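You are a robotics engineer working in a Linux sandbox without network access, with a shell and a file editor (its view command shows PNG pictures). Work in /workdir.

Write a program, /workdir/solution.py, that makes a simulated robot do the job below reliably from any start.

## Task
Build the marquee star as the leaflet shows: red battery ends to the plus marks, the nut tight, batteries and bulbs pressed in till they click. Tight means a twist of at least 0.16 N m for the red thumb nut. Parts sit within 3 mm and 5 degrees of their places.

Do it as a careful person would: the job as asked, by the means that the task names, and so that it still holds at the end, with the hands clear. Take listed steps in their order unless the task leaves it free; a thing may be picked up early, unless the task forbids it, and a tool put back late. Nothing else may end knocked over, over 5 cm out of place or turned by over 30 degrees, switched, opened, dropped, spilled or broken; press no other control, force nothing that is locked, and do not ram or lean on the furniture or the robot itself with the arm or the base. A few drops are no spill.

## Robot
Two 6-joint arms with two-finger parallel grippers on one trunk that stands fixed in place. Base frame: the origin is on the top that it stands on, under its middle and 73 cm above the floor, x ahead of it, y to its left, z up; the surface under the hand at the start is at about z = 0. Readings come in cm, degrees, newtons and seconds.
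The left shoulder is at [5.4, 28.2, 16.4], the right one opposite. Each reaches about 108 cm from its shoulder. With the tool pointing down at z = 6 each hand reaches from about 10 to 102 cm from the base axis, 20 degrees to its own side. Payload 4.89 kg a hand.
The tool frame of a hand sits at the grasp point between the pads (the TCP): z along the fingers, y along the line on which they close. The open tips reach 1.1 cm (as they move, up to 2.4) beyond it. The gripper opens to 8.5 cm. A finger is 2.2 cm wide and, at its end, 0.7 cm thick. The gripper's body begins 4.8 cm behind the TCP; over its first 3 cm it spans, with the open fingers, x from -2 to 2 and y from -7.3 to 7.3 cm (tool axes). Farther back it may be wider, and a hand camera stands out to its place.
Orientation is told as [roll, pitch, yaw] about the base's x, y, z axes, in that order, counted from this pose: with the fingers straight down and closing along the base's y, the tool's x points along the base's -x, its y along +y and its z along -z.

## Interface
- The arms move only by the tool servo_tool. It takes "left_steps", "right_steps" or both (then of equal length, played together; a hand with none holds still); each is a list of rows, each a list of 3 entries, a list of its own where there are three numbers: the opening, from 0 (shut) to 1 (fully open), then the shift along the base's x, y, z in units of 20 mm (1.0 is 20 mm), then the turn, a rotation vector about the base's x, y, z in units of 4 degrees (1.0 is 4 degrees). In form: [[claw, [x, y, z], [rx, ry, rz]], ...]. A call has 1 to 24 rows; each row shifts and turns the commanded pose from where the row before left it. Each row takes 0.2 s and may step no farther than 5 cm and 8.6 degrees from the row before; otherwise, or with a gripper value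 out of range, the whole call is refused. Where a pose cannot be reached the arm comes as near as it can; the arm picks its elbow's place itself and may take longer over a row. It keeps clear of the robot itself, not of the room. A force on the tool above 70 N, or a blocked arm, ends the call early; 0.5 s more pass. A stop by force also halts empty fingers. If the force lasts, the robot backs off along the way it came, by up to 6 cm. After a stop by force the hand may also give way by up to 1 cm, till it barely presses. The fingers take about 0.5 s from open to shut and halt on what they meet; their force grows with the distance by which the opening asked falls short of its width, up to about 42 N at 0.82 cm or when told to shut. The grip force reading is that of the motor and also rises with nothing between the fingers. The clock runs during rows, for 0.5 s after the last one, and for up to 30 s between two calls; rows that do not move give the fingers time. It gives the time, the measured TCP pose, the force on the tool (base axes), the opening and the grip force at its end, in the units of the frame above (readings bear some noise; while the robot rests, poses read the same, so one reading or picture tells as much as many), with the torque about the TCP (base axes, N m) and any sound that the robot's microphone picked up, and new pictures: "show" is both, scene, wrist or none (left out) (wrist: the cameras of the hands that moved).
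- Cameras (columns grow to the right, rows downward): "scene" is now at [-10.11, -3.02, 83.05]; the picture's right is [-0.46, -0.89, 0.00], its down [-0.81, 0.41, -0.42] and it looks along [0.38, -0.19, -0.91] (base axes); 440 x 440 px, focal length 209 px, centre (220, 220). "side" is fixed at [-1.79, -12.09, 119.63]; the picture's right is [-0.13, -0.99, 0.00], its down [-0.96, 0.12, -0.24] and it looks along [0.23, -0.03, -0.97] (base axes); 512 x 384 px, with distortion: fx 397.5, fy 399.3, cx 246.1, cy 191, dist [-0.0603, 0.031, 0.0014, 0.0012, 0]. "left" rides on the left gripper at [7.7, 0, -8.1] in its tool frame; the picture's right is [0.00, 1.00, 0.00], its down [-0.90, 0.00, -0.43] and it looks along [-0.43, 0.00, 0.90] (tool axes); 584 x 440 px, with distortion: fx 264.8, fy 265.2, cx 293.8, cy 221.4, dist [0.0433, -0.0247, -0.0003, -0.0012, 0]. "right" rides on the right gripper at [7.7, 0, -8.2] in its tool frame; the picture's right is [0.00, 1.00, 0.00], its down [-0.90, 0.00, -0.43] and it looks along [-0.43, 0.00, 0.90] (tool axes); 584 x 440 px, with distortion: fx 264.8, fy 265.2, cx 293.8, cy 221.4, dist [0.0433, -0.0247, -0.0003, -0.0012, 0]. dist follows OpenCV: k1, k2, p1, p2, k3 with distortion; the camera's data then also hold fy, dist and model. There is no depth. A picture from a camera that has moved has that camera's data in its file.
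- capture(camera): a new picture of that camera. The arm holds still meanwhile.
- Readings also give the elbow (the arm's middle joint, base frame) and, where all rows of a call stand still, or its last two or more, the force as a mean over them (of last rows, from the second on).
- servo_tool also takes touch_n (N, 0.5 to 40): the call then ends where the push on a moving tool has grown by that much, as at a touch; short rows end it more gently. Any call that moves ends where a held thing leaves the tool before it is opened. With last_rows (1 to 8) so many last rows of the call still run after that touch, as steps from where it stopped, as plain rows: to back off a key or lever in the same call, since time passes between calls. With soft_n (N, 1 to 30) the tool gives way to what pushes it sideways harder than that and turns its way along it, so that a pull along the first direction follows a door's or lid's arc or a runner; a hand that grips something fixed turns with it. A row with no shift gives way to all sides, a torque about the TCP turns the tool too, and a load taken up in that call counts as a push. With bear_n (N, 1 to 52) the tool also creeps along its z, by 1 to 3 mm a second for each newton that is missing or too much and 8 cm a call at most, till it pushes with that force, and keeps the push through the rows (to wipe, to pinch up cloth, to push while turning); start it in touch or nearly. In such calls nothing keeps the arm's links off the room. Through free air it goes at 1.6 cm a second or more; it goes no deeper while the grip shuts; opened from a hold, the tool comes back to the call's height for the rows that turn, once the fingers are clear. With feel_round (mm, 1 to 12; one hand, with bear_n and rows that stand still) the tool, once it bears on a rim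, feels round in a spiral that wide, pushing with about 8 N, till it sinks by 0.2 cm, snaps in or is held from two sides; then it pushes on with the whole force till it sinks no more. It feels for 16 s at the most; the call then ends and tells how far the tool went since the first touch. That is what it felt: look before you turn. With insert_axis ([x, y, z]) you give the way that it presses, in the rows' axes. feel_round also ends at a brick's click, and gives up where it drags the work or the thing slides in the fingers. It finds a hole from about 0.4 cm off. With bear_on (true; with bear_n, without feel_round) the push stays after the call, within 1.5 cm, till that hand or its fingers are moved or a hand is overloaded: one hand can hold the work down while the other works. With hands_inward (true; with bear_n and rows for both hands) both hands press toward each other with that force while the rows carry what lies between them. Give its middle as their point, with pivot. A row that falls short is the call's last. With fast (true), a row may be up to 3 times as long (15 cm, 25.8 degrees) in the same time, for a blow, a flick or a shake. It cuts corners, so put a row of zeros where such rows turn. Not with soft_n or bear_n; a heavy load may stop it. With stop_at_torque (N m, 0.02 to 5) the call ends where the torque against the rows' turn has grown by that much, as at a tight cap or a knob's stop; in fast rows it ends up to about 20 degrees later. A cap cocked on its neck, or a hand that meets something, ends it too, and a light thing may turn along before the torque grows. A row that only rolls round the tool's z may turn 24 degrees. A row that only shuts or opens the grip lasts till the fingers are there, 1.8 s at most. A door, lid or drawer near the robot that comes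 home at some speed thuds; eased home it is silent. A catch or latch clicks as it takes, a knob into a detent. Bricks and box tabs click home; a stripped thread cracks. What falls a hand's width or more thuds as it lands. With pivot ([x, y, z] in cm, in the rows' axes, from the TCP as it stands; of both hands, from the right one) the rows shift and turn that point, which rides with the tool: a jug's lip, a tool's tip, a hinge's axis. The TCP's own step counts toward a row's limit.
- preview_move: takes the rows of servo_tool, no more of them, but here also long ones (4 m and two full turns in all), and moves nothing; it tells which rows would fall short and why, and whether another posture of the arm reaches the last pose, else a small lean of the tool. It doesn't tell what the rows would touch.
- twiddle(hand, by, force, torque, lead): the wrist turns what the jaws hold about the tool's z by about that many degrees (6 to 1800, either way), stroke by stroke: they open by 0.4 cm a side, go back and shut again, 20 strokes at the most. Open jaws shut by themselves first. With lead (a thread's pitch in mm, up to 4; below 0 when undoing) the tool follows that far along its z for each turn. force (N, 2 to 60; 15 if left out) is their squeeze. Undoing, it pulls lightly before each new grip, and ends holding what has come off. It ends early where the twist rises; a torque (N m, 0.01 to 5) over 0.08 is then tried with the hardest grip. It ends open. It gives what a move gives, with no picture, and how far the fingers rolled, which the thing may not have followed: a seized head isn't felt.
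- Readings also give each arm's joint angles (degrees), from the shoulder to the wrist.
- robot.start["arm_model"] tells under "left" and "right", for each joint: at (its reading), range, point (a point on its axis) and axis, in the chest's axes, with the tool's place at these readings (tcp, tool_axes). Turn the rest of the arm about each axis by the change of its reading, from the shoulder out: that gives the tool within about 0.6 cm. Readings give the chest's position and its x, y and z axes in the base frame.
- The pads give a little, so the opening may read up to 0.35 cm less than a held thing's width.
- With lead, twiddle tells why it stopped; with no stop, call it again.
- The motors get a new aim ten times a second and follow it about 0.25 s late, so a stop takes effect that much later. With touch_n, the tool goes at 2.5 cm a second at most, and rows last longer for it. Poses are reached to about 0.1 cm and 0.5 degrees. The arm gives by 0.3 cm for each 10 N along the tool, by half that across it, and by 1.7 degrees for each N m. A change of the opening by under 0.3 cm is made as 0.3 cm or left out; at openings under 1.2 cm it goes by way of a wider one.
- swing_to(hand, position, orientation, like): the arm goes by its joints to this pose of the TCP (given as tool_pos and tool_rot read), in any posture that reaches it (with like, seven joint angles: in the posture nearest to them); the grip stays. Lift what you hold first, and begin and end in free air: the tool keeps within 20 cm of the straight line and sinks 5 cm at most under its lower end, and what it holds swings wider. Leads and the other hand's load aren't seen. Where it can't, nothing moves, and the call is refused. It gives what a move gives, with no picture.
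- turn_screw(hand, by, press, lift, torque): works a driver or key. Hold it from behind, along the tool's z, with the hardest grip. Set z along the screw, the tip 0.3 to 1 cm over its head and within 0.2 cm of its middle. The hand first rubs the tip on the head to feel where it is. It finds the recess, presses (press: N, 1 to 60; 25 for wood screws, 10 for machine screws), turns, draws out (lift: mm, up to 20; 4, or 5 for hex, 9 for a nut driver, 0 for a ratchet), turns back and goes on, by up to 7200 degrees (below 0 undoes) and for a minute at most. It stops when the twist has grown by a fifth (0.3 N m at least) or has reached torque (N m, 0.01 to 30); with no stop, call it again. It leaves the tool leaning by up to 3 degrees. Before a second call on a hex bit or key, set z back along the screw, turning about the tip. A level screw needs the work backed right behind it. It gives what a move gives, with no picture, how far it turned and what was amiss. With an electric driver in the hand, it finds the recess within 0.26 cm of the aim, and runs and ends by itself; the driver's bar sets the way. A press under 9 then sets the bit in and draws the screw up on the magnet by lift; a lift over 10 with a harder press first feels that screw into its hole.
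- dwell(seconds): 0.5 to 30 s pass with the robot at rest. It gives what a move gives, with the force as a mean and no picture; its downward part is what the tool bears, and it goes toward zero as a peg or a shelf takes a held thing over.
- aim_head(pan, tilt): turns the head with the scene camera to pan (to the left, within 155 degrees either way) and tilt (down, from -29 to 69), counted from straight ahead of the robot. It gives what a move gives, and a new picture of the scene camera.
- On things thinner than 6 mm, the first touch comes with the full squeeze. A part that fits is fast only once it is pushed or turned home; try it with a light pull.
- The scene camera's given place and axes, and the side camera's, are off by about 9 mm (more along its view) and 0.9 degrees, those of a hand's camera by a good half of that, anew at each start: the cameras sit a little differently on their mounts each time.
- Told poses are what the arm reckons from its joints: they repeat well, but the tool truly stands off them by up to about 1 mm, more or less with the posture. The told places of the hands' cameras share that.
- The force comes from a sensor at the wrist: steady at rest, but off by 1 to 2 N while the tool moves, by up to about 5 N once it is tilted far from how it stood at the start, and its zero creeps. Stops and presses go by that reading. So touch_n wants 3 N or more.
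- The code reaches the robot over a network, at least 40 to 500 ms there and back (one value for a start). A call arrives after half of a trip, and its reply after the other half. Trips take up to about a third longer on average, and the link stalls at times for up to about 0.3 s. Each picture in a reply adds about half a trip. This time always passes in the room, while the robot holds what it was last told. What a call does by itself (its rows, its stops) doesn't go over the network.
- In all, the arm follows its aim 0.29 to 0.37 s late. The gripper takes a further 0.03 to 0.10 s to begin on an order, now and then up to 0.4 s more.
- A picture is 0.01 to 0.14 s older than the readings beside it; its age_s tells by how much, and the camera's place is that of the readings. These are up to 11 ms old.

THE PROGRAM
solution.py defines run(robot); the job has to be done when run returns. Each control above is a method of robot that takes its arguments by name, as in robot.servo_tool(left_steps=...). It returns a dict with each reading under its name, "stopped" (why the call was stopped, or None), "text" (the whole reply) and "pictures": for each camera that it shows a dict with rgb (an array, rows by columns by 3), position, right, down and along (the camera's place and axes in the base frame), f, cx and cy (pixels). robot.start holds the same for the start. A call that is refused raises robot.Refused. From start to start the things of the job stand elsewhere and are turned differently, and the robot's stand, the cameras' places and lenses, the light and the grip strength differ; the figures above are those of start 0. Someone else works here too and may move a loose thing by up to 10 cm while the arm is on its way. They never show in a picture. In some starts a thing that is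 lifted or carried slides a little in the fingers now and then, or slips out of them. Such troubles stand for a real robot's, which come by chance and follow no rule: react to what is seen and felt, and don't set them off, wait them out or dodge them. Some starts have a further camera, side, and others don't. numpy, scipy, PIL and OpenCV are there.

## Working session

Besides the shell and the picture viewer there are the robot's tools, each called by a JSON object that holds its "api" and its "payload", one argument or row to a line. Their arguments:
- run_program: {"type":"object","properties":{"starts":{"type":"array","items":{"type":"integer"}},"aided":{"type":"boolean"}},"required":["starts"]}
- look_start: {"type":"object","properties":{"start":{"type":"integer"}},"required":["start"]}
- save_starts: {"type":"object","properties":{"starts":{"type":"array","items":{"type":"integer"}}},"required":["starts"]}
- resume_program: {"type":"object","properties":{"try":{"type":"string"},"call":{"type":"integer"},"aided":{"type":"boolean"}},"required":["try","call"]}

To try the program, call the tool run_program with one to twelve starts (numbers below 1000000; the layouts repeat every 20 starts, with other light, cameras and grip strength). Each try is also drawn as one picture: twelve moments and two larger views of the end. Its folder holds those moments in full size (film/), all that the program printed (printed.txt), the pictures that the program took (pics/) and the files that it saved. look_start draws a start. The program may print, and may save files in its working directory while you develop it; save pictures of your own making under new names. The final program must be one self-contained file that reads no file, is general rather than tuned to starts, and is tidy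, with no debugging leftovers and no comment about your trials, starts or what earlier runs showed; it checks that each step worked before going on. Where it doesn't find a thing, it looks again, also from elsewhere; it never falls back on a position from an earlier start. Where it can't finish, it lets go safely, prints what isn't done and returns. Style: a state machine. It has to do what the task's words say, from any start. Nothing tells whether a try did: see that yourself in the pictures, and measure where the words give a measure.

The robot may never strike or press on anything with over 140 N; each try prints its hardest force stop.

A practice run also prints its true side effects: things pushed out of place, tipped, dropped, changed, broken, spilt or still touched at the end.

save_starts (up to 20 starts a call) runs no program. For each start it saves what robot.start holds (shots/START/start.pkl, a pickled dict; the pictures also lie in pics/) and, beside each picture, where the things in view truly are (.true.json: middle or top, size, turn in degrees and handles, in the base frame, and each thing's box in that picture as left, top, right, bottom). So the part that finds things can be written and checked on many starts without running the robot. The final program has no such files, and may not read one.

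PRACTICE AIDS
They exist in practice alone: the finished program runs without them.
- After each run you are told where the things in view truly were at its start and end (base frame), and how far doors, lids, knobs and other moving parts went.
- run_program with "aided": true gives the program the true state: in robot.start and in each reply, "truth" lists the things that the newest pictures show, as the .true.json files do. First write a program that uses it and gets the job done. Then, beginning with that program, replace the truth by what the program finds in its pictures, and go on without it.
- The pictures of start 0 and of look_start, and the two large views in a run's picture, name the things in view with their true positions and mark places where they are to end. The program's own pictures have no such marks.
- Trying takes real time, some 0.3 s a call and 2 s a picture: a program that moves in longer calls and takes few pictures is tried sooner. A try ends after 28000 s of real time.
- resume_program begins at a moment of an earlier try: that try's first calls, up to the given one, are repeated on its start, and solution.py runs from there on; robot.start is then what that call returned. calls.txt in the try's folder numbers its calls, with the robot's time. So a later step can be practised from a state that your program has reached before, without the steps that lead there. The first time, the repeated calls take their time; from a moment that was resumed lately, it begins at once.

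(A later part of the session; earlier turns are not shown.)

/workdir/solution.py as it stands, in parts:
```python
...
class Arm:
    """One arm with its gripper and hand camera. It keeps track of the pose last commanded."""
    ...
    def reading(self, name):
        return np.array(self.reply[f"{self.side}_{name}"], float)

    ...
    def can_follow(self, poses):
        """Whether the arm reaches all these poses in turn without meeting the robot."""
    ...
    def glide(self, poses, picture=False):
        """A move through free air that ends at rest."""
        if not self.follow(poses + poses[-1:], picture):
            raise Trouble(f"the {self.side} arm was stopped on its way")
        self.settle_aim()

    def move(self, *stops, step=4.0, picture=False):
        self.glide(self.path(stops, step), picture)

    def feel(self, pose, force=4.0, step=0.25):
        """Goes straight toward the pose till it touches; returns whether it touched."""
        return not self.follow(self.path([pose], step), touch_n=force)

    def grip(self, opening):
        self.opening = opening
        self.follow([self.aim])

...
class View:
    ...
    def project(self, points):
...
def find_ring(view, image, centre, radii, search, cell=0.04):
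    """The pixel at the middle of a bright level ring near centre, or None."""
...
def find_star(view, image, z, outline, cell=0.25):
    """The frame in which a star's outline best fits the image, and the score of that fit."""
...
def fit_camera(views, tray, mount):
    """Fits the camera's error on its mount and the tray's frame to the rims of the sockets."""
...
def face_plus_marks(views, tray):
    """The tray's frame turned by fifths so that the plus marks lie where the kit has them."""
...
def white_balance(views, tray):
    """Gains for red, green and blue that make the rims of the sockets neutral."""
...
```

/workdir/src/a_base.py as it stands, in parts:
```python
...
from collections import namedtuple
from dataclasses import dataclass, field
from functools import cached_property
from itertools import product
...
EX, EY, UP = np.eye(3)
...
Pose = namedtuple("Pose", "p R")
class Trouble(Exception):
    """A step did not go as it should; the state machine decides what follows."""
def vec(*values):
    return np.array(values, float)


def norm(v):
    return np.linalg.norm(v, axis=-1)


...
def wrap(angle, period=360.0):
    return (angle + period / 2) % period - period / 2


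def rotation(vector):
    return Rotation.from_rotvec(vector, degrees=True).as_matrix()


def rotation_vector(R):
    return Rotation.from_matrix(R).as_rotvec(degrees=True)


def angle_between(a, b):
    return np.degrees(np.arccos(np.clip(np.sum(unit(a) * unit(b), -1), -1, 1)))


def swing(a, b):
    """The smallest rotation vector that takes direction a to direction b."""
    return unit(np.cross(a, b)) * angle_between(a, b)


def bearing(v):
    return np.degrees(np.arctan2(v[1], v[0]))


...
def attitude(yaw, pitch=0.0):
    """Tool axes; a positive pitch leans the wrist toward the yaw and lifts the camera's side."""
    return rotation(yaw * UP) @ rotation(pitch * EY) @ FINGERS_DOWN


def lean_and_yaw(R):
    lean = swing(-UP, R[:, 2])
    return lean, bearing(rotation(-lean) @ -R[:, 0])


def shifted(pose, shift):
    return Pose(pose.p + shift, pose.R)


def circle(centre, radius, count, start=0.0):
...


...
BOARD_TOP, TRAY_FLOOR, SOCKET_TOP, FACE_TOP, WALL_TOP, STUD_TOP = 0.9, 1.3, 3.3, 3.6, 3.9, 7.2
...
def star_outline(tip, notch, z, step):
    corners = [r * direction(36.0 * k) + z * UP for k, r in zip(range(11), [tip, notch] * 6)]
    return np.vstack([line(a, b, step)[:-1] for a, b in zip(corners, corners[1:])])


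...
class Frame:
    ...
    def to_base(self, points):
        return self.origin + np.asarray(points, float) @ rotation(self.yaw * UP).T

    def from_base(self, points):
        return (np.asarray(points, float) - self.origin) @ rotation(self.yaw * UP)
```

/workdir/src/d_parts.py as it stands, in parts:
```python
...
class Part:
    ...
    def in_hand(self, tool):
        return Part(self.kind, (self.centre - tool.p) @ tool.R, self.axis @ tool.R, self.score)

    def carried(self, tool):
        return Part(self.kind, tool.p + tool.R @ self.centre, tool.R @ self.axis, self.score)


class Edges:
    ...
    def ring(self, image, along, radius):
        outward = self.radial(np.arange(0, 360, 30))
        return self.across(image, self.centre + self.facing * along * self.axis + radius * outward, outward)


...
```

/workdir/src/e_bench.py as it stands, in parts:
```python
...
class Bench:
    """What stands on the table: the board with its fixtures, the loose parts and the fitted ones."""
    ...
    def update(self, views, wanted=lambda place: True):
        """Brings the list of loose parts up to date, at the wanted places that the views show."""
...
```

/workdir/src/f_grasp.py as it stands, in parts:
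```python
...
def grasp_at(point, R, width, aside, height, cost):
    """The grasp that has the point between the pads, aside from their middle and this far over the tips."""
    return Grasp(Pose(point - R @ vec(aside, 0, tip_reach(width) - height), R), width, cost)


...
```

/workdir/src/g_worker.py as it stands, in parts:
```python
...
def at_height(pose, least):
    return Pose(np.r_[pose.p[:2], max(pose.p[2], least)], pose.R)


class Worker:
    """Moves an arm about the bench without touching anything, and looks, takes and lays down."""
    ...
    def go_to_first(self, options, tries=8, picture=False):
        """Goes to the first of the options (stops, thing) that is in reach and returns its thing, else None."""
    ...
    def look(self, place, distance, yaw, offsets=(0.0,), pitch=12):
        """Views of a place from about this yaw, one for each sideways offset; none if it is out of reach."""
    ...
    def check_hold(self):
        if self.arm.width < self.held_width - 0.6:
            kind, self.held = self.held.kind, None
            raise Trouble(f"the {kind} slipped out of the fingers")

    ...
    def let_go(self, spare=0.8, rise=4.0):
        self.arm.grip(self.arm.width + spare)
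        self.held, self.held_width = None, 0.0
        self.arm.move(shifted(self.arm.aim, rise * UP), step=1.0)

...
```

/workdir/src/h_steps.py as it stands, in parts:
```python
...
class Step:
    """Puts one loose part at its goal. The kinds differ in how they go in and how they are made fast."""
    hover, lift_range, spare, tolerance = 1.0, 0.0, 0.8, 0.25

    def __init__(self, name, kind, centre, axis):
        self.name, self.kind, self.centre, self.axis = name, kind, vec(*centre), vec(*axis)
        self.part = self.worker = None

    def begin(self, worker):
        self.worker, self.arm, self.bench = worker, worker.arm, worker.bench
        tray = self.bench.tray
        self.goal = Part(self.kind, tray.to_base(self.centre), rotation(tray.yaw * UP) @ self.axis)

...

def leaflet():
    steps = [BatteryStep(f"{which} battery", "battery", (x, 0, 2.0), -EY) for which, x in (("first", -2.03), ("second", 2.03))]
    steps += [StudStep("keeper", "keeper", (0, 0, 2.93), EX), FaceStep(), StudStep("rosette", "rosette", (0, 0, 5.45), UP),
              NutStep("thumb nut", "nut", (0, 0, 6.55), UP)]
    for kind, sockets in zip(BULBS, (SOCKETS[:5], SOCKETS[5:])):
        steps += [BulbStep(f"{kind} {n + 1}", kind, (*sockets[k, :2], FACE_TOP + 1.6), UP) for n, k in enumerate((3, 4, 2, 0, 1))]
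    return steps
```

```bash
cd /workdir; python - <<'EOF'
s=open('src/h_steps.py').read()
s=s.replace('''def leaflet():''','''class FaceStep(Step):
    """The star face is the right arm's. Its pose is that of the middle of its plate's top."""
    side, entry = "right", STUD_TOP
    RINGS = SOCKETS * (EX + EY)

    def __init__(self):
        super().__init__("star face", "face", (0, 0, FACE_TOP), UP)
        self.face = self.in_hand = self.taken_at = None

    def measure(self, views, guess, searches=(0.9, 0.4), firmness=0.3):
        """The face's pose near the guess from the coloured rings round its holes, or None."""
        def pose(q):
            return Pose(guess.p + q[:3], rotation(q[3:]) @ guess.R)

        def misfit(q):
            places = pose(q).p + self.RINGS @ pose(q).R.T
            return np.concatenate([view.project(places[k]) - pixel for view, k, pixel in rings] + [firmness * q])

        q = np.zeros(6)
        for search in searches:
            places = pose(q).p + self.RINGS @ pose(q).R.T
            rings = [(view, k, find_ring(view, np.minimum(view.tint, 0.8), places[k], (0.57, 0.88), search))
                     for view in views for k in range(len(places))]
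            rings = [ring for ring in rings if ring[2] is not None]
            if len(rings) < 3 * len(views) or not rings:
                return None
            q = least_squares(misfit, q, loss="cauchy", f_scale=1.0).x
        print("FACE", len(rings), q, np.median(np.abs(misfit(q))))
        return pose(q)

    def locate(self):
        outline = np.vstack([circle(centre, 0.72, 16) for centre in self.RINGS])
        tray = self.bench.tray
        for x, y in ((-2, -30), (-2, -45), (-2, -14), (10, -36), (-12, -36), (0, 0)):
            place = tray.to_base(vec(x, y, BOARD_TOP + 0.3 if y else FACE_TOP + 0.5))
            for view in self.worker.look(place, 32, 0):
                frame, score = find_star(view, np.maximum(view.red, view.gold), place[2], outline)
                print("FIND FACE", frame, score)
                guess = Pose(frame.origin + place[2] * UP, rotation(frame.yaw * UP))
                if self.measure([view], guess, (1.2,)):
                    self.face = self.measure(self.worker.look(guess.p, 24, 0, (4.5, -4.5)), guess)
                    if self.face:
                        return True
        return False

    def take(self):
        arm, face = self.arm, self.face
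        yaws = sorted((bearing(face.R[:, 0]) + 72 * k for k in range(5)), key=lambda yaw: abs(wrap(yaw - 10)))
        lean = rotation(swing(UP, face.R[:, 2]))
        grasps = [grasp_at(face.p + 0.7 * face.R[:, 2], lean @ attitude(yaw), WIDTHS["face"], 0, 0.5, 0) for yaw in yaws]
        arm.opening = 4.4
        grasp = self.worker.go_to_first([([shifted(g.pose, 4 * UP), g.pose], g) for g in grasps[:3]])
        if grasp is None:
            raise Trouble("the star face is out of reach")
        if arm.feel(grasp.pose) and arm.pose.p[2] > grasp.pose.p[2] + 0.3:
            raise Trouble("the fingers met something above the star face")
        arm.grip(0.0)
        if abs(arm.width + 0.1 - grasp.width) > 0.35:
            raise Trouble("the fingers did not close on the boss of the star face")
        self.taken_at, self.worker.held_width = grasp.pose, grasp.width
        self.in_hand = Pose((face.p - grasp.pose.p) @ grasp.pose.R, grasp.pose.R.T @ face.R)
        arm.move(at_height(arm.aim, grasp.pose.p[2] + 9.5), step=1.0)
        self.worker.check_hold()
        return True

    def seat(self):
        face_yaw = bearing(self.arm.aim.R @ self.in_hand.R[:, 0])
        R = rotation((face_yaw + wrap(self.bench.tray.yaw - face_yaw, 72)) * UP) @ self.in_hand.R.T
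        return Pose(self.goal.centre - R @ self.in_hand.p, R)

    def above(self, seat):
        return shifted(seat, (self.entry + self.hover + 0.3 - FACE_TOP) * UP)

    def carry(self, goal):
        """Carries the face level, in a bow round the arm's own foot."""
        here = self.arm.aim
        middle = vec(max(34.0, (here.p[0] + goal.p[0]) / 2), (here.p[1] + goal.p[1]) / 2, max(here.p[2], goal.p[2]))
        self.arm.move(Pose(middle, here.R), at_height(goal, middle[2]), goal, step=2.0, picture=True)

    def bring(self):
        arm, seat = self.arm, self.seat()
        self.carry(self.above(seat))
        for _ in range(4):
            self.worker.check_hold()
            view = arm.view()
            face = self.measure([view], Pose(view.tool.p + view.tool.R @ self.in_hand.p, view.tool.R @ self.in_hand.R),
                                (1.2, 0.4), 0.5)
            if face is None:
                break
            self.in_hand = Pose((face.p - view.tool.p) @ view.tool.R, view.tool.R.T @ face.R)
            before, seat = seat, self.seat()
            if angle_between(before.R, seat.R).max() < 2 and norm(before.p - seat.p) < 0.3:
                return seat
            arm.move(self.above(seat), picture=True)
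        raise Trouble("the star face does not sit well in the fingers")

    def check(self):
        tray = self.bench.tray
        face = self.measure(self.worker.look(self.goal.centre, 22, 0, (4.5, -4.5)), Pose(self.goal.centre, rotation(tray.yaw * UP)))
        print("CHECK face", tray.from_base(face.p), rotation_vector(face.R))
        self.bench.face_on = True


def leaflet():''')
s=s.replace('''    hover, lift_range, spare, tolerance''','''    side = "left"
    hover, lift_range, spare, tolerance''')
open('src/h_steps.py','w').write(s)
s=open('src/g_worker.py').read()
s=s.replace('''            kind, self.held = self.held.kind, None
            raise Trouble(f"the {kind} slipped out of the fingers")''','''            self.held, self.held_width = None, 0.0
            raise Trouble("the part slipped out of the fingers")''')
open('src/g_worker.py','w').write(s)
EOF
cat > src/i_job.py <<'EOF'
# ---------------------------------------------------------------- the state machine

PARKING = {"left": [Pose(vec(40, 28, 34), attitude(0)), Pose(vec(42, 40, 34), attitude(0))],
           "right": [Pose(vec(38, -27, 55), attitude(0)), Pose(vec(38, -24, 85), attitude(0, -70))]}
CALIBRATION_LOOKS = {"left": [(-90, 25, 24, 0), (-150, 5, 21, 0), (-60, -10, 24, 7), (10, 20, 24, 0), (-30, 12, 33, -12)],
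                     "right": [(0, 25, 24, 0), (-70, 5, 21, 0), (40, -5, 24, 7), (100, 20, 24, 0), (0, 12, 33, -12)]}


class State(Enum):
    FIND_TRAY, NEXT_STEP, LOCATE, SEARCH, TAKE, LAY_ASIDE, FIT, SECURE, CHECK, RECOVER, FINISH, END = range(12)


class Job:
    """Each state is the method of the same name and returns the next state."""

    def __init__(self, robot):
        self.arms = {side: Arm(robot, side) for side in ("left", "right")}
        self.workers, self.active = {}, None
        self.steps, self.step = leaflet(), None
        self.searches = self.troubles = 0

    def run(self):
        state = State.FIND_TRAY
        while state is not State.END:
            try:
                state = getattr(self, state.name.lower())()
            except Trouble as trouble:
                print(f"{self.step.name if self.step else 'start'}: {trouble}")
                self.troubles += 1
                state = State.RECOVER if state is not State.FINISH else State.END

    def park(self, side):
        arm = self.arms[side]
        arm.move(at_height(arm.aim, 22), at_height(arm.aim, 22), *PARKING[side])

    def use(self, side):
        """Gives the room over the tray to one arm."""
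        if self.active != side:
            self.park("left" if side == "right" else "right")
            self.arms[side].move(PARKING[side][0], Pose(vec(38, -20 * self.arms[side].inward, 32), attitude(0)))
            self.active = side
        if side not in self.workers and self.workers:
            self.calibrate(side, self.workers["left"].bench.tray)

    def calibrate(self, side, tray, views=()):
        """Learns how the hand's camera sits, how it tints, and where the tray stands for this arm."""
        arm, views = self.arms[side], list(views)
        worker = Worker(arm, Bench(tray))
        for yaw, pitch, distance, offset in CALIBRATION_LOOKS[side]:
            views += worker.look(tray.to_base(2 * UP), distance, yaw, (offset,), pitch)
            arm.mount, tray, error = fit_camera(views, tray, arm.mount)
        if len(views) < 3 or error > 0.5:
            raise Trouble("the camera could not be calibrated on the tray")
        arm.gains = white_balance(views, tray)
        worker.bench.tray = face_plus_marks(views, tray) if side == "left" else tray
        self.workers[side] = worker
        print("CAL", side, len(views), arm.mount, tray, error)

    def survey(self, places, wanted):
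        worker = self.workers["left"]
        worker.arm.opening = min(worker.arm.opening, 4.0)
        views = [view for x, y in places for view in worker.look(worker.bench.tray.to_base(vec(x, y, 1)), 31, -20)]
        worker.bench.update(views, wanted)

    def find_tray(self):
        self.use("left")
        arm = self.arms["left"]
        for x, y in ((42, -20), (40, -34), (40, 0), (30, -20)):
            path = arm.path([Pose(vec(x, y, 33), attitude(0, 12))])
            if arm.can_follow(path):
                arm.glide(path, picture=True)
                view = arm.view()
                tray, score = find_star(view, view.red, WALL_TOP, star_outline(13.3, 6.35, 0, 0.1))
                if score > 0.55:
                    self.calibrate("left", tray, [view])
                    self.survey([(-12, 24), (1, 26), (14, 30), (14, 48), (1, 47), (-12, 45)], self.workers["left"].bench.off_star)
                    print("PARTS", sorted(p.kind[:3] for p in self.workers["left"].bench.loose))
                    return State.NEXT_STEP
        raise Trouble("the tray was not found")

    def next_step(self):
        if not self.steps:
            return State.FINISH
        self.step, self.searches, self.troubles = self.steps[0], 0, 0
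        self.use(self.step.side)
        self.step.begin(self.workers[self.step.side])
        return State.LOCATE

    def locate(self):
        return State.TAKE if self.step.locate() else State.SEARCH

    def search(self):
        return State.FINISH

    def take(self):
        return State.FIT if self.step.take() else State.LAY_ASIDE

    def lay_aside(self):
        self.step.worker.lay_aside()
        return State.LOCATE

    def fit(self):
        self.step.fit()
        return State.SECURE

    def secure(self):
        self.step.secure()
        return State.CHECK

    def check(self):
        self.step.check()
        self.workers["left"].bench.face_on |= self.step.kind == "face"
        self.steps.pop(0)
        return State.NEXT_STEP

    def recover(self):
        return State.END

    def finish(self):
        self.park(self.active)
        return State.END


def run(robot):
    Job(robot).run()
EOF
sed -i 's/^from functools/from enum import Enum\nfrom functools/; s/dataclass, field/dataclass/' src/a_base.py
cat > dev/devtail.py <<'EOF'


# ---- development logging
import pickle, time, traceback
np.set_printoptions(suppress=True, precision=2, linewidth=170)
LOG=[]; TAG=['']; ROB=[None]
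class Logged:
    def __init__(s,r):
        s._r=r; s.start=r.start; s.Refused=r.Refused; s.n=0; s.truth=r.start.get('truth'); s.t=0; ROB[0]=s
    def __getattr__(s,name):
        f=getattr(s._r,name)
        def call(**kw):
            try: rep=f(**kw)
            except s.Refused as e:
                print('    REFUSED',name,str(e)[:200]); raise
            s.n+=1
            light={k:v for k,v in rep.items() if k!='pictures'}
            light['pictures']={c:{a:b for a,b in p.items() if a!='rgb'} for c,p in rep.get('pictures',{}).items()}
            LOG.append((s.n,TAG[0],name,kw,light))
            s.t=rep.get('t',s.t)
            if rep.get('truth'): s.truth=rep['truth']
            extra=[l for l in rep['text'].split('\n') if not l.startswith(('left_','right_','chest','head','t:','left joints','right joints','every row'))]
            side='right' if 'right_steps' in kw else 'left'
            opts={k:v for k,v in kw.items() if k in('touch_n','bear_n','feel_round')}
            if name=='preview_move':
                if extra: print(f'    [{s.n}] no:',' | '.join(extra)[:110])
            elif extra or opts or (name=='servo_tool' and len(kw[side+'_steps'])==1):
                print(f'    [{s.n} {s.t}]',opts or name[:7],rep.get(side+'_tool_pos'),'F',rep.get(side+'_wrist_force'),'w',rep.get(side+'_grip_width'),' | '.join(extra)[:300].replace("the force on the tool changed by as much as was asked; the commanded pose now lies on the row's line, as far along as the tool got",'touch'))
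            return rep
        return call
def rep(a,tag=''): print(f'  {tag} [{a.robot.n}]',a.pose.p,a.reading('tool_rot'),'F',a.reading('wrist_force'),'M',a.reading('moment'),'w',a.width,a.reading('gripper_force'))
NAMES={'keeper':'battery keeper','battery':'teal battery','nut':'red thumb nut','rosette':'glitter rosette','red bulb':'red bulb','gold bulb':'gold bulb','face':'star face'}
def truth_of(p):
    T=[t for t in ROB[0].truth or [] if t['name']==NAMES[p.kind]]
    if not T: return ''
    c=p.at(-1.2) if p.kind in BULBS else p.centre
    t=min(T,key=lambda t:norm(c-t['centre']))
    return f"true {t['centre']} err {c-t['centre']} tilt {t.get('tilt')} yaw {t['yaw']} z {t.get('foot_top_z')}"
def _wrap_state(name):
    f=getattr(Job,name)
    def g(self):
        TAG[0]=f"{self.step.name if self.step else ''}:{name}"
        if name!='next_step': print(f'== {TAG[0]} [{ROB[0].n} {ROB[0].t}]')
        r=f(self)
        if name=='locate' and self.step.part is not None and r is State.TAKE: p=self.step.part; print('  part',p.centre,p.axis,round(p.score,2),truth_of(p))
        if name=='check': print('  goal',self.step.goal.centre,truth_of(self.step.goal))
        return r
    setattr(Job,name,g)
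for _s in State:
    if _s is not State.END: _wrap_state(_s.name.lower())
_lih=Worker.look_in_hand
def look_in_hand(self):
    b=self.held; _lih(self); h=self.held; p=h.carried(self.arm.pose)
    print(f'  inhand [{ROB[0].n}]',h.centre,h.axis,'moved',h.centre-b.centre,round(angle_between(h.axis,b.axis),1),'s',round(h.score,2),'lean,yaw',norm(lean_and_yaw(self.arm.pose.R)[0]).round(),lean_and_yaw(self.arm.pose.R)[1].round(),truth_of(p))
    LOG.append((ROB[0].n,'inhand','note',{'before':(b.kind,b.centre,b.axis),'after':(h.centre,h.axis,h.score)},{'pictures':{}}))
Worker.look_in_hand=look_in_hand
def run(robot):
    robot=Logged(robot); t0=time.time(); job=Job(robot)
    try: job.run()
    except Exception: traceback.print_exc()
    pickle.dump(LOG,open('log.pkl','wb'))
    if 'left' in job.workers:
        T=job.workers['left'].bench.tray
        pickle.dump({s:(a.mount,a.gains) for s,a in job.arms.items()}|{'tray':(T.origin,T.yaw)},open('cal.pkl','wb'))
    print('real',round(time.time()-t0),'sim',robot.t,'calls',robot.n,'left',[s.name for s in job.steps][:1],len(job.steps))
EOF
cat > build.sh <<'EOF'
#!/bin/bash
cd /workdir
if [ "$1" = final ]; then cat src/*.py > solution.py; else cat src/*.py dev/devtail.py $2 > solution.py; fi
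python -m py_compile solution.py && (python -m pyflakes solution.py 2>/dev/null | head)
EOF
chmod +x build.sh; ./build.sh; wc -l solution.py
```

```text
1542 solution.py
```

{"api": "run_program", "payload": {
  "starts": [1],
  "aided": true
}}

```text
start 1: the program ran to its end; ended at 116 s after 71 calls; force stops 0; side effects: none; picture: runs/010_start1/film.png
truly, at the start (base frame, cm): battery keeper middle [25.2, 15.5, 1.9], turned -90.0 degrees; star face middle [30.8, -59.7, 1.8], turned -117.0 degrees; glitter rosette middle [44.3, -3.0, 1.4], turned 54.0 degrees; teal battery middle [22.1, 28.9, 0.7], turned -139.0 degrees; teal battery middle [48.5, 28.6, 0.7], turned -9.0 degrees; red thumb nut middle [53.4, 13.9, 1.6], turned -112.0 degrees; red bulb middle [17.0, 7.2, 0.9], turned -158.0 degrees; red bulb middle [31.5, 28.2, 0.9], turned 155.0 degrees; red bulb middle [50.9, 2.9, 1.8], turned 138.0 degrees; red bulb middle [49.4, 17.6, 1.8], turned 55.0 degrees; red bulb middle [19.2, -2.7, 1.6], turned -150.0 degrees; gold bulb middle [29.6, -2.6, 1.8], turned 157.0 degrees; gold bulb middle [39.9, 23.0, 0.9], turned 118.0 degrees; gold bulb middle [31.7, 22.7, 0.9], turned 103.0 degrees; gold bulb middle [24.9, 2.9, 1.8], turned 75.0 degrees; gold bulb middle [23.4, 20.4, 1.6], turned 69.0 degrees
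truly, at the end (base frame, cm): battery keeper middle [25.2, 15.5, 1.9], turned -90.0 degrees; star face middle [30.8, -59.7, 1.8], turned -117.0 degrees; glitter rosette middle [44.3, -3.0, 1.4], turned 54.0 degrees; teal battery middle [22.1, 28.9, 0.7], turned -139.0 degrees; teal battery middle [31.3, -22.0, 2.1], turned -91.0 degrees; red thumb nut middle [53.4, 13.9, 1.6], turned -112.0 degrees; red bulb middle [17.0, 7.2, 0.9], turned -158.0 degrees; red bulb middle [31.5, 28.2, 0.9], turned 155.0 degrees; red bulb middle [50.9, 2.9, 1.8], turned 138.0 degrees; red bulb middle [49.4, 17.6, 1.8], turned 55.0 degrees; red bulb middle [19.1, -2.8, 1.6], turned -149.0 degrees; gold bulb middle [29.6, -2.6, 1.8], turned 157.0 degrees; gold bulb middle [39.9, 23.0, 0.9], turned 118.0 degrees; gold bulb middle [31.7, 22.7, 0.9], turned 103.0 degrees; gold bulb middle [24.9, 2.8, 1.8], turned 75.0 degrees; gold bulb middle [23.4, 20.4, 1.6], turned 71.0 degrees
rue [31.3, -21.8, 9.2] err [-0.05 -0.19 -0.39] tilt 5 yaw -90.0 z [8.3, 10.1]
    [45 85.2] {'touch_n': 3.0} [31.3, -23.9, 5.3] F [-0.7, -0.8, 0.3] w 1.41 
    [46 86.3] servo_t [31.3, -23.9, 5.3] F [-0.9, -0.8, 0.3] w 1.85 
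== first battery:secure [47 88.6]
    [50 96.1] {'touch_n': 4.0} [30.9, -21.94, 5.72] F [-0.3, -0.7, 0.7] w 0.0 stopped in row 12 (left hand): touch
    [51 97.7] {'bear_n': 15} [30.95, -21.93, 5.16] F [-2.1, 3.1, 10.2] w 0.0 heard: snap
    [52 99.2] {'bear_n': 30} [30.95, -21.95, 5.15] F [-6.0, 7.7, 29.6] w 0.0 
    [53 100.7] {'bear_n': 42} [30.95, -21.97, 5.14] F [-7.9, 11.4, 41.0] w 0.0 
    [54 102.2] {'bear_n': 52} [30.95, -21.99, 5.11] F [-9.6, 14.4, 51.9] w 0.0 
== first battery:check [55 104.1]
CHECK first battery [-1.93  0.09  2.19] [-0.02 -1.    0.06] 0.6595367
  goal [ 31.1  -22.07   1.95] true [31.3, -22.0, 2.1] err [-0.2  -0.07 -0.15] tilt 11 yaw -91.0 z [1.3, 2.9]
== second battery:locate [58 107.9]
    [59] no: left hand would fall short: row 24 (row 24: the arm would meet the robot's body; short by 0.4 cm and 0.0 degre
    [60] no: left hand would fall short: row 24 (row 24: the arm would meet the robot's body; short by 0.4 cm and 0.0 degre
  part [22.06 28.89  0.6 ] [-0.75 -0.66  0.  ] 0.64 true [22.1, 28.9, 0.7] err [-0.04 -0.01 -0.1 ] tilt 0 yaw -139.0 z [0.0, 1.4]
== second battery:take [63 114.6]
    [64] no: left hand would fall short: row 10, 11, 12 (row 10: the arm would meet the robot's body; short by 0.6 cm and 0
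    [65] no: left hand would fall short: row 22, 23, 24 (row 22: the arm would meet the robot's body; short by 0.6 cm and 0
    [66] no: left hand would fall short: row 22, 23, 24 (row 22: the arm would meet the robot's body; short by 0.6 cm and 0
    [67] no: left hand would fall short: row 23, 24 (row 23: the arm would meet the robot's body; short by 0.6 cm and 0.0 d
    [68] no: left hand would fall short: row 23, 24 (row 23: the arm would meet the robot's body; short by 1.6 cm and 0.0 d
    [69] no: left hand would fall short: row 24 (row 24: the arm would meet the robot's body; short by 4.0 cm and 0.0 degre
    [70] no: left hand would fall short: row 11, 12 (row 11: the arm would meet the robot's body; short by 1.6 cm and 0.0 d
    [71] no: left hand would fall short: row 23, 24 (row 23: the arm would meet the robot's body; short by 1.6 cm and 0.0 d
second battery: the fingers cannot get at the battery
== second battery:recover [71 114.6]
real 134 sim 114.6 calls 71 left ['second battery'] 15
```

```bash
cd /workdir && cat build.sh && wc -l src/*.py dev/devtail.py && cat src/a_base.py src/b_arm.py
```

```text
#!/bin/bash
cd /workdir
if [ "$1" = final ]; then cat src/*.py > solution.py; else cat src/*.py dev/devtail.py $2 > solution.py; fi
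python -m py_compile solution.py && (python -m pyflakes solution.py 2>/dev/null | head)
  117 src/a_base.py
  152 src/b_arm.py
  201 src/c_view.py
  182 src/d_parts.py
  161 src/e_bench.py
   69 src/f_grasp.py
  173 src/g_worker.py
  297 src/h_steps.py
  125 src/i_job.py
   65 dev/devtail.py
 1542 total
"""Builds the marquee star: batteries, keeper, face, rosette, nut, red bulbs, gold bulbs.

Lengths are in cm, angles in degrees, forces in newtons.
"""
from collections import namedtuple
from dataclasses import dataclass
from enum import Enum
from functools import cached_property
from itertools import product

import cv2
import numpy as np
from scipy.optimize import least_squares
from scipy.spatial.distance import cdist
from scipy.spatial.transform import Rotation

# ---------------------------------------------------------------- geometry

EX, EY, UP = np.eye(3)
FINGERS_DOWN = np.diag([-1.0, 1.0, -1.0])
Pose = namedtuple("Pose", "p R")


class Trouble(Exception):
    """A step did not go as it should; the state machine decides what follows."""


def vec(*values):
    return np.array(values, float)


def norm(v):
    return np.linalg.norm(v, axis=-1)


def unit(v):
    return v / (norm(v)[..., None] + 1e-12)


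def wrap(angle, period=360.0):
    return (angle + period / 2) % period - period / 2


def rotation(vector):
    return Rotation.from_rotvec(vector, degrees=True).as_matrix()


def rotation_vector(R):
    return Rotation.from_matrix(R).as_rotvec(degrees=True)


def angle_between(a, b):
    return np.degrees(np.arccos(np.clip(np.sum(unit(a) * unit(b), -1), -1, 1)))


def swing(a, b):
    """The smallest rotation vector that takes direction a to direction b."""
    return unit(np.cross(a, b)) * angle_between(a, b)


def bearing(v):
    return np.degrees(np.arctan2(v[1], v[0]))


def direction(yaw, rise=0.0):
    yaw, rise = np.broadcast_arrays(np.radians(yaw), np.radians(rise))
    return np.stack([np.cos(yaw) * np.cos(rise), np.sin(yaw) * np.cos(rise), np.sin(rise)], -1)


def attitude(yaw, pitch=0.0):
    """Tool axes; a positive pitch leans the wrist toward the yaw and lifts the camera's side."""
    return rotation(yaw * UP) @ rotation(pitch * EY) @ FINGERS_DOWN


def lean_and_yaw(R):
    lean = swing(-UP, R[:, 2])
    return lean, bearing(rotation(-lean) @ -R[:, 0])


def shifted(pose, shift):
    return Pose(pose.p + shift, pose.R)


def circle(centre, radius, count, start=0.0):
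    return centre + radius * direction(start + np.linspace(0, 360, count, endpoint=False))


def line(a, b, step):
    return np.linspace(a, b, int(norm(np.subtract(b, a)) / step) + 2)


# ---------------------------------------------------------------- the kit

BOARD_TOP, TRAY_FLOOR, SOCKET_TOP, FACE_TOP, WALL_TOP, STUD_TOP = 0.9, 1.3, 3.3, 3.6, 3.9, 7.2
SOCKETS = np.vstack([circle(SOCKET_TOP * UP, r, 5) for r in (5.59, 9.385)])
POSTS = circle(SOCKET_TOP * UP, 5.5, 5, 36)
PLUS_MARKS = np.array([[2.08, -3.55, TRAY_FLOOR], [-2.08, -3.55, TRAY_FLOOR]])


def star_outline(tip, notch, z, step):
    corners = [r * direction(36.0 * k) + z * UP for k, r in zip(range(11), [tip, notch] * 6)]
    return np.vstack([line(a, b, step)[:-1] for a, b in zip(corners, corners[1:])])


@dataclass
class Frame:
    """A place and a turn about the vertical."""
    origin: np.ndarray
    yaw: float

    def to_base(self, points):
        return self.origin + np.asarray(points, float) @ rotation(self.yaw * UP).T

    def from_base(self, points):
        return (np.asarray(points, float) - self.origin) @ rotation(self.yaw * UP)


# ---------------------------------------------------------------- the arms

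FULL_OPENING = 8.53
CAMERA_AT = vec(7.7, 0.0, -8.1)
WRIST_LENGTH, WRIST_OFFSET, TWIST_LIMIT = 24.2, 13.4, 168.0


def tip_reach(width):
    """How far the fingertips stand beyond the TCP at this opening."""
    return float(np.interp(width, [0, 1.3, 2.5, 4.3, 6.5, 8.53], [2.41, 2.43, 2.41, 2.2, 1.8, 1.12]))


class Arm:
    """One arm with its gripper and hand camera. It keeps track of the pose last commanded."""

    def __init__(self, robot, side):
        self.robot, self.side = robot, side
        self.inward = 1.0 if side == "right" else -1.0
        self.foot = vec(*robot.start["arm_model"][side]["point"][0])
        self.reply = robot.start
        self.aim = self.pose
        self.aim_weight = 1
        self.opening = FULL_OPENING
        self.mount = np.zeros(6)
        self.gains = np.ones(3)

    def reading(self, name):
        return np.array(self.reply[f"{self.side}_{name}"], float)

    @property
    def pose(self):
        turn = Rotation.from_euler("xyz", self.reading("tool_rot"), degrees=True).as_matrix()
        return Pose(self.reading("tool_pos"), turn @ FINGERS_DOWN)

    @property
    def width(self):
        return float(self.reading("grip_width"))

    @property
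    def stopped(self):
        return self.reply["stopped"] is not None

    def heard(self, sound):
        return sound in self.reply["text"].lower()

    def wrist(self, pose):
        """The wrist's centre, the arm plane's normal and the axis of the last joint but one."""
        centre = pose.p - WRIST_LENGTH * pose.R[:, 2]
        out = (centre - self.foot)[:2]
        aside = np.degrees(np.arcsin(min(1.0, WRIST_OFFSET / norm(out))))
        across = direction(bearing(out) - self.inward * aside + 90)
        return centre, across, unit(np.cross(pose.R[:, 2], across))

    def twist(self, pose):
        """The angle of the last joint."""
        axis = self.wrist(pose)[2]
        return np.degrees(np.arctan2(-axis @ pose.R[:, 1], -axis @ pose.R[:, 0]))

    def path(self, stops, step=4.0, start=None):
        """Poses a row apart through the stops, turning the way that the last joint allows."""
        poses, here = [], start or self.aim
        for there in stops:
            (lean0, yaw0), (lean1, yaw1) = lean_and_yaw(here.R), lean_and_yaw(there.R)
            expected = self.twist(there) - self.twist(here) + bearing(
                (self.wrist(there)[1] @ rotation(bearing(self.wrist(here)[1]) * UP)))
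            spin = expected + wrap(yaw1 - yaw0 - expected)
            turning = np.hypot(spin, norm(lean1 - lean0)) + 0.25 * min(abs(spin), norm(lean1 - lean0))
            count = int(max(norm(there.p - here.p) / step, turning / 8.0)) + 1
            for t in np.arange(1, count + 1) / count:
                R = rotation(lean0 + t * (lean1 - lean0)) @ attitude(yaw0 + t * spin)
                poses.append(Pose(here.p + t * (there.p - here.p), R))
            here = there
        return poses

    def rows(self, poses):
        claw = float(np.clip(self.opening / FULL_OPENING, 0, 1))
        return [[claw, ((b.p - a.p) / 2).tolist(), (rotation_vector(b.R @ a.R.T) / 4).tolist()]
                for a, b in zip([self.aim] + poses, poses)]

    def can_follow(self, poses):
        """Whether the arm reaches all these poses in turn without meeting the robot."""
        if max(abs(self.twist(pose)) for pose in poses) > max(TWIST_LIMIT, abs(self.twist(self.aim)) + 1):
            return False
        chosen = np.unique(np.linspace(0, len(poses) - 1, 24).round().astype(int))
        try:
            reply = self.robot.preview_move(**{self.side + "_steps": self.rows([poses[i] for i in chosen])})
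        except self.robot.Refused:
            return False
        return "every row is in reach" in reply["text"]

    def follow(self, poses, picture=False, **options):
        """Runs along the poses; returns whether the last one was reached without a stop."""
        for first in range(0, len(poses), 24):
            part, before = poses[first:first + 24], self.aim
            show = "wrist" if picture and first + 24 >= len(poses) else "none"
            self.reply = self.robot.servo_tool(**{self.side + "_steps": self.rows(part)}, show=show, **options)
            self.aim = part[-1]
            if "bear_n" in options or "soft_n" in options or "out of reach" in self.reply["text"]:
                self.lose_aim()
                return False
            if self.stopped:
                if "on the row's line" in self.reply["stopped"]:
                    way = unit(self.aim.p - before.p)
                    self.aim = Pose(before.p + way * ((self.pose.p - before.p) @ way), self.aim.R)
                    self.aim_weight = min(self.aim_weight, 2)
                else:
                    self.lose_aim()
                return False
        return True

    def lose_aim(self):
        self.aim, self.aim_weight = self.pose, 0

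    def settle_aim(self):
        """In free air the measured pose tells where the commanded one lies."""
        share = 1.0 / (self.aim_weight + 1)
        self.aim_weight = min(self.aim_weight + 1, 9)
        turn = rotation(share * rotation_vector(self.pose.R @ self.aim.R.T))
        self.aim = Pose(self.aim.p + share * (self.pose.p - self.aim.p), turn @ self.aim.R)

    def glide(self, poses, picture=False):
        """A move through free air that ends at rest."""
        if not self.follow(poses + poses[-1:], picture):
            raise Trouble(f"the {self.side} arm was stopped on its way")
        self.settle_aim()

    def move(self, *stops, step=4.0, picture=False):
        self.glide(self.path(stops, step), picture)

    def feel(self, pose, force=4.0, step=0.25):
        """Goes straight toward the pose till it touches; returns whether it touched."""
        return not self.follow(self.path([pose], step), touch_n=force)

    def grip(self, opening):
        self.opening = opening
        self.follow([self.aim])

    def view(self):
        """The hand camera's picture from where the arm now rests."""
        pictures = self.reply.get("pictures", {})
        if self.side not in pictures or self.reply is self.robot.start:
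            pictures = self.robot.capture(camera=self.side)["pictures"]
        return View(pictures[self.side], self.mount, self.gains, self.pose, self.width)


def looking_at(target, distance, yaw, pitch):
    """The tool pose whose camera sees the target from this distance, clear of the fingers."""
    R = attitude(yaw, pitch)
    sight = R @ vec(-np.sin(np.radians(12)), 0, np.cos(np.radians(12)))
    return Pose(target - distance * sight - R @ CAMERA_AT, R)
```

```bash
cd /workdir && cat src/c_view.py
```

```text
# ---------------------------------------------------------------- pictures

FINGER_ROW = 252


def ramp(values, low, high):
    return np.clip((values - low) / (high - low), 0, 1)


class View:
    """A picture with its camera, corrected by the camera's error on its mount."""

    def __init__(self, picture, mount, gains, tool, width):
        self.rgb = picture["rgb"].astype(np.float32) * gains.astype(np.float32)
        u, _, vt = np.linalg.svd(np.array([picture["right"], picture["down"], picture["along"]], float).T)
        self.told = Pose(vec(*picture["position"]), u @ vt)
        self.focal = vec(picture["f"], picture.get("fy", picture["f"]))
        self.middle = vec(picture["cx"], picture["cy"])
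        self.dist = vec(*picture.get("dist", np.zeros(5)))
        self.tool, self.width = tool, width
        self.remount(mount)

    def remount(self, mount):
        self.eye = self.told.p + self.told.R @ mount[:3]
        self.axes = self.told.R @ rotation(mount[3:6])

    def project(self, points):
        d = (points - self.eye) @ self.axes
        depth = np.maximum(d[..., 2], 1e-3)
        x, y = np.clip(d[..., 0] / depth, -1.6, 1.6), np.clip(d[..., 1] / depth, -1.2, 1.2)
        k1, k2, p1, p2, k3 = self.dist
        r2 = x * x + y * y
        k = 1 + r2 * (k1 + r2 * (k2 + r2 * k3))
        return self.middle + self.focal * np.stack([x * k + 2 * p1 * x * y + p2 * (r2 + 2 * x * x),
                                                    y * k + 2 * p2 * x * y + p1 * (r2 + 2 * y * y)], -1)

    def at_height(self, point, z):
        """Where the line of sight through a point passes the height z."""
        ray = point - self.eye
        return self.eye + ray * (z - self.eye[2]) / ray[2]

    def sample(self, image, pixels):
        grid = pixels.reshape(-1, pixels.shape[-2], 2).astype(np.float32)
        values = cv2.remap(image, grid, None, cv2.INTER_LINEAR)
        return values.reshape(pixels.shape[:-1] + image.shape[2:])

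    def from_above(self, image, centre, half, cell):
        """The image laid on the level plane through centre; rows run along x, columns along y."""
        steps = np.arange(-round(half / cell), round(half / cell) + 1) * cell
        return self.sample(image, self.project(centre + steps[:, None, None] * EX + steps[None, :, None] * EY))

    @cached_property
    def smooth(self):
        return cv2.GaussianBlur(self.rgb, (0, 0), 0.7)

    @cached_property
    def white(self):
        return self.rgb.min(2)

    @cached_property
    def red(self):
        r, g, b = np.moveaxis(self.smooth, 2, 0)
        return ramp((r - 2 * np.maximum(g, b) + b) / (r + 8), 0.1, 0.45)

    @cached_property
    def gold(self):
        r, g, b = np.moveaxis(self.smooth, 2, 0)
        return ramp((r - b) / (r + 4), 0.42, 0.64) * ramp(g / (r + 4), 0.5, 0.64)

    @cached_property
    def teal(self):
        r, g, b = np.moveaxis(self.smooth, 2, 0)
        return ramp((np.minimum(g, b) - r) / (g + 8), 0.08, 0.4)

    @cached_property
    def tones(self):
        """Logarithms of the colours: their differences do not depend on the light."""
        return np.log(cv2.GaussianBlur(self.rgb, (0, 0), 0.6) + 12)

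    @cached_property
    def pale(self):
        return self.tones.min(2)

    @cached_property
    def bright(self):
        return self.tones.max(2)

    @cached_property
    def tint(self):
        return self.bright - self.pale

    @cached_property
    def beige(self):
        r, g, b = np.moveaxis(self.smooth, 2, 0)
        return ramp((r - b) / (r + 4), 0.02, 0.2) * ramp((r - b) / (r + 4), 0.5, 0.36)

    @cached_property
    def glitter(self):
        speckle = self.bright - cv2.medianBlur(self.bright, 5)
        return ramp(cv2.GaussianBlur(np.minimum(np.abs(speckle), 0.1) * self.beige, (0, 0), 1.5), 0.015, 0.05)

    @cached_property
    def dark(self):
        return ramp(cv2.blur(self.bright, (61, 61)) - self.bright, 0.25, 0.55) * (1 - self.beige)

    def ray(self, pixel):
        matrix = np.array([[self.focal[0], 0, self.middle[0]], [0, self.focal[1], self.middle[1]], [0, 0, 1]])
        return self.axes @ np.r_[cv2.undistortPoints(vec([pixel]), matrix, self.dist).ravel(), 1]

    def spots(self, image, size, z):
        """The places at height z where the image has a blob of about this size."""
        blur = 0.5 * size * self.focal[0] / (self.eye[2] - z)
        level = cv2.GaussianBlur(image, (0, 0), blur)
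        peaks = (level > 0.42) & (level >= cv2.dilate(level, np.ones((int(2 * blur) * 2 + 1,) * 2)))
        _, _, _, pixels = cv2.connectedComponentsWithStats(peaks[:FINGER_ROW].astype(np.uint8))
        return [self.at_height(self.eye + self.ray(pixel), z) for pixel in pixels[1:]]

    def sees(self, points, margin=0.0):
        """Whether the points, with this much room around them, lie in the picture above the fingers."""
        u, v = np.moveaxis(self.project(points), -1, 0)
        room = margin * self.focal[0] / norm(points - self.eye)
        return (u > room) & (u < self.rgb.shape[1] - room) & (v > room) & (v < FINGER_ROW - room)


def best_match(scores):
    """The peak of a square score map, as an offset from its middle in cells, and its height."""
    i, j = np.unravel_index(scores.argmax(), scores.shape)
    if not (0 < i < len(scores) - 1 and 0 < j < len(scores) - 1):
        return np.zeros(3), 0.0
    offset = [(a - c) / (2 * (a - 2 * b + c) - 1e-9) for a, b, c in (scores[i - 1:i + 2, j], scores[i, j - 1:j + 2])]
    return vec(i + offset[0], j + offset[1], 0) - (len(scores) - 1) / 2 * (EX + EY), scores[i, j]


def find_ring(view, image, centre, radii, search, cell=0.04):
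    """The pixel at the middle of a bright level ring near centre, or None."""
    size = round((radii[1] + 0.15) / cell)
    steps = np.arange(-size, size + 1) * cell
    r = np.hypot(steps[:, None], steps[None, :])
    ring = cv2.GaussianBlur(((r > radii[0]) & (r < radii[1])).astype(np.float32), (0, 0), 1.2)
    patch = view.from_above(image, centre, size * cell + search, cell)
    scores = cv2.matchTemplate(patch, ring, cv2.TM_CCOEFF_NORMED, mask=(r < size * cell).astype(np.float32))
    offset, score = best_match(np.nan_to_num(scores, nan=0.0, posinf=0.0, neginf=0.0))
    return view.project(centre + cell * offset) if score > 0.68 else None


def find_star(view, image, z, outline, cell=0.25):
    """The frame in which a star's outline best fits the image, and the score of that fit."""
    centre = view.at_height(view.eye + view.axes @ vec(0, -0.2, 1), z)
    plan = cv2.GaussianBlur(view.from_above(image, centre, 45, cell), (0, 0), 1.2)
    size, found = round(16 / cell), []
    for yaw in np.arange(-36.0, 36.0, 2.0):
        drawn = np.zeros((2 * size + 1, 2 * size + 1), np.float32)
        rows, columns = (Frame(np.zeros(3), yaw).to_base(outline)[:, :2] / cell + size).round().astype(int).T
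        drawn[rows, columns] = 1
        offset, score = best_match(cv2.matchTemplate(plan, cv2.GaussianBlur(drawn, (0, 0), 1.8), cv2.TM_CCOEFF_NORMED))
        found.append((score, yaw, centre + cell * offset))
    score, yaw, place = max(found, key=lambda f: f[0])
    return Frame(place * (EX + EY), yaw), score


def fit_camera(views, tray, mount):
    """Fits the camera's error on its mount and the tray's frame to the rims of the sockets."""
    def misfit(q):
        sockets = Frame(q[6:9], q[9]).to_base(SOCKETS)
        for view in views:
            view.remount(q[:6])
        return np.concatenate([view.project(sockets[k]) - pixel for view, k, pixel in rims]
                              + [q[:3] / 2.0, q[3:6] / 2.0, q[8:9] / 0.08])

    q = np.r_[mount, tray.origin, tray.yaw]
    for search in (1.7, 0.5):
        sockets = Frame(q[6:9], q[9]).to_base(SOCKETS)
        rims = [(view, k, find_ring(view, view.white, sockets[k], (0.57, 0.86), search))
                for view in views for k in range(len(sockets))]
        rims = [rim for rim in rims if rim[2] is not None]
        if len(rims) < 4 * len(views):
            raise Trouble("too few sockets of the tray were seen")
        q = least_squares(misfit, q, loss="cauchy", f_scale=1.0, x_scale=[1, 1, 1, 3, 3, 3, 1, 1, 1, 3]).x
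    return q[:6], Frame(q[6:9], q[9]), np.median(np.abs(misfit(q)))


def face_plus_marks(views, tray):
    """The tray's frame turned by fifths so that the plus marks lie where the kit has them."""
    def redness(frame):
        marks = frame.to_base(PLUS_MARKS)[:, None] + circle(np.zeros(3), 0.12, 6)
        return np.mean([view.sample(view.red, view.project(marks)).mean(1) for view in views], 0).min()

    best = max((Frame(tray.origin, wrap(tray.yaw + 72 * k)) for k in range(5)), key=redness)
    if redness(best) < 0.2:
        raise Trouble("the plus marks were not seen")
    return best


def white_balance(views, tray):
    """Gains for red, green and blue that make the rims of the sockets neutral."""
    rims = tray.to_base(SOCKETS[:5])[:, None] + circle(np.zeros(3), 0.72, 12)
    colours = np.vstack([view.sample(view.smooth, view.project(rims)).reshape(-1, 3) for view in views])
    bright = colours[(colours.min(1) > np.median(colours.min(1))) & (colours.max(1) < 250)]
    return np.median(bright.mean(1, keepdims=True) / bright, 0) if len(bright) > 20 else np.ones(3)
```

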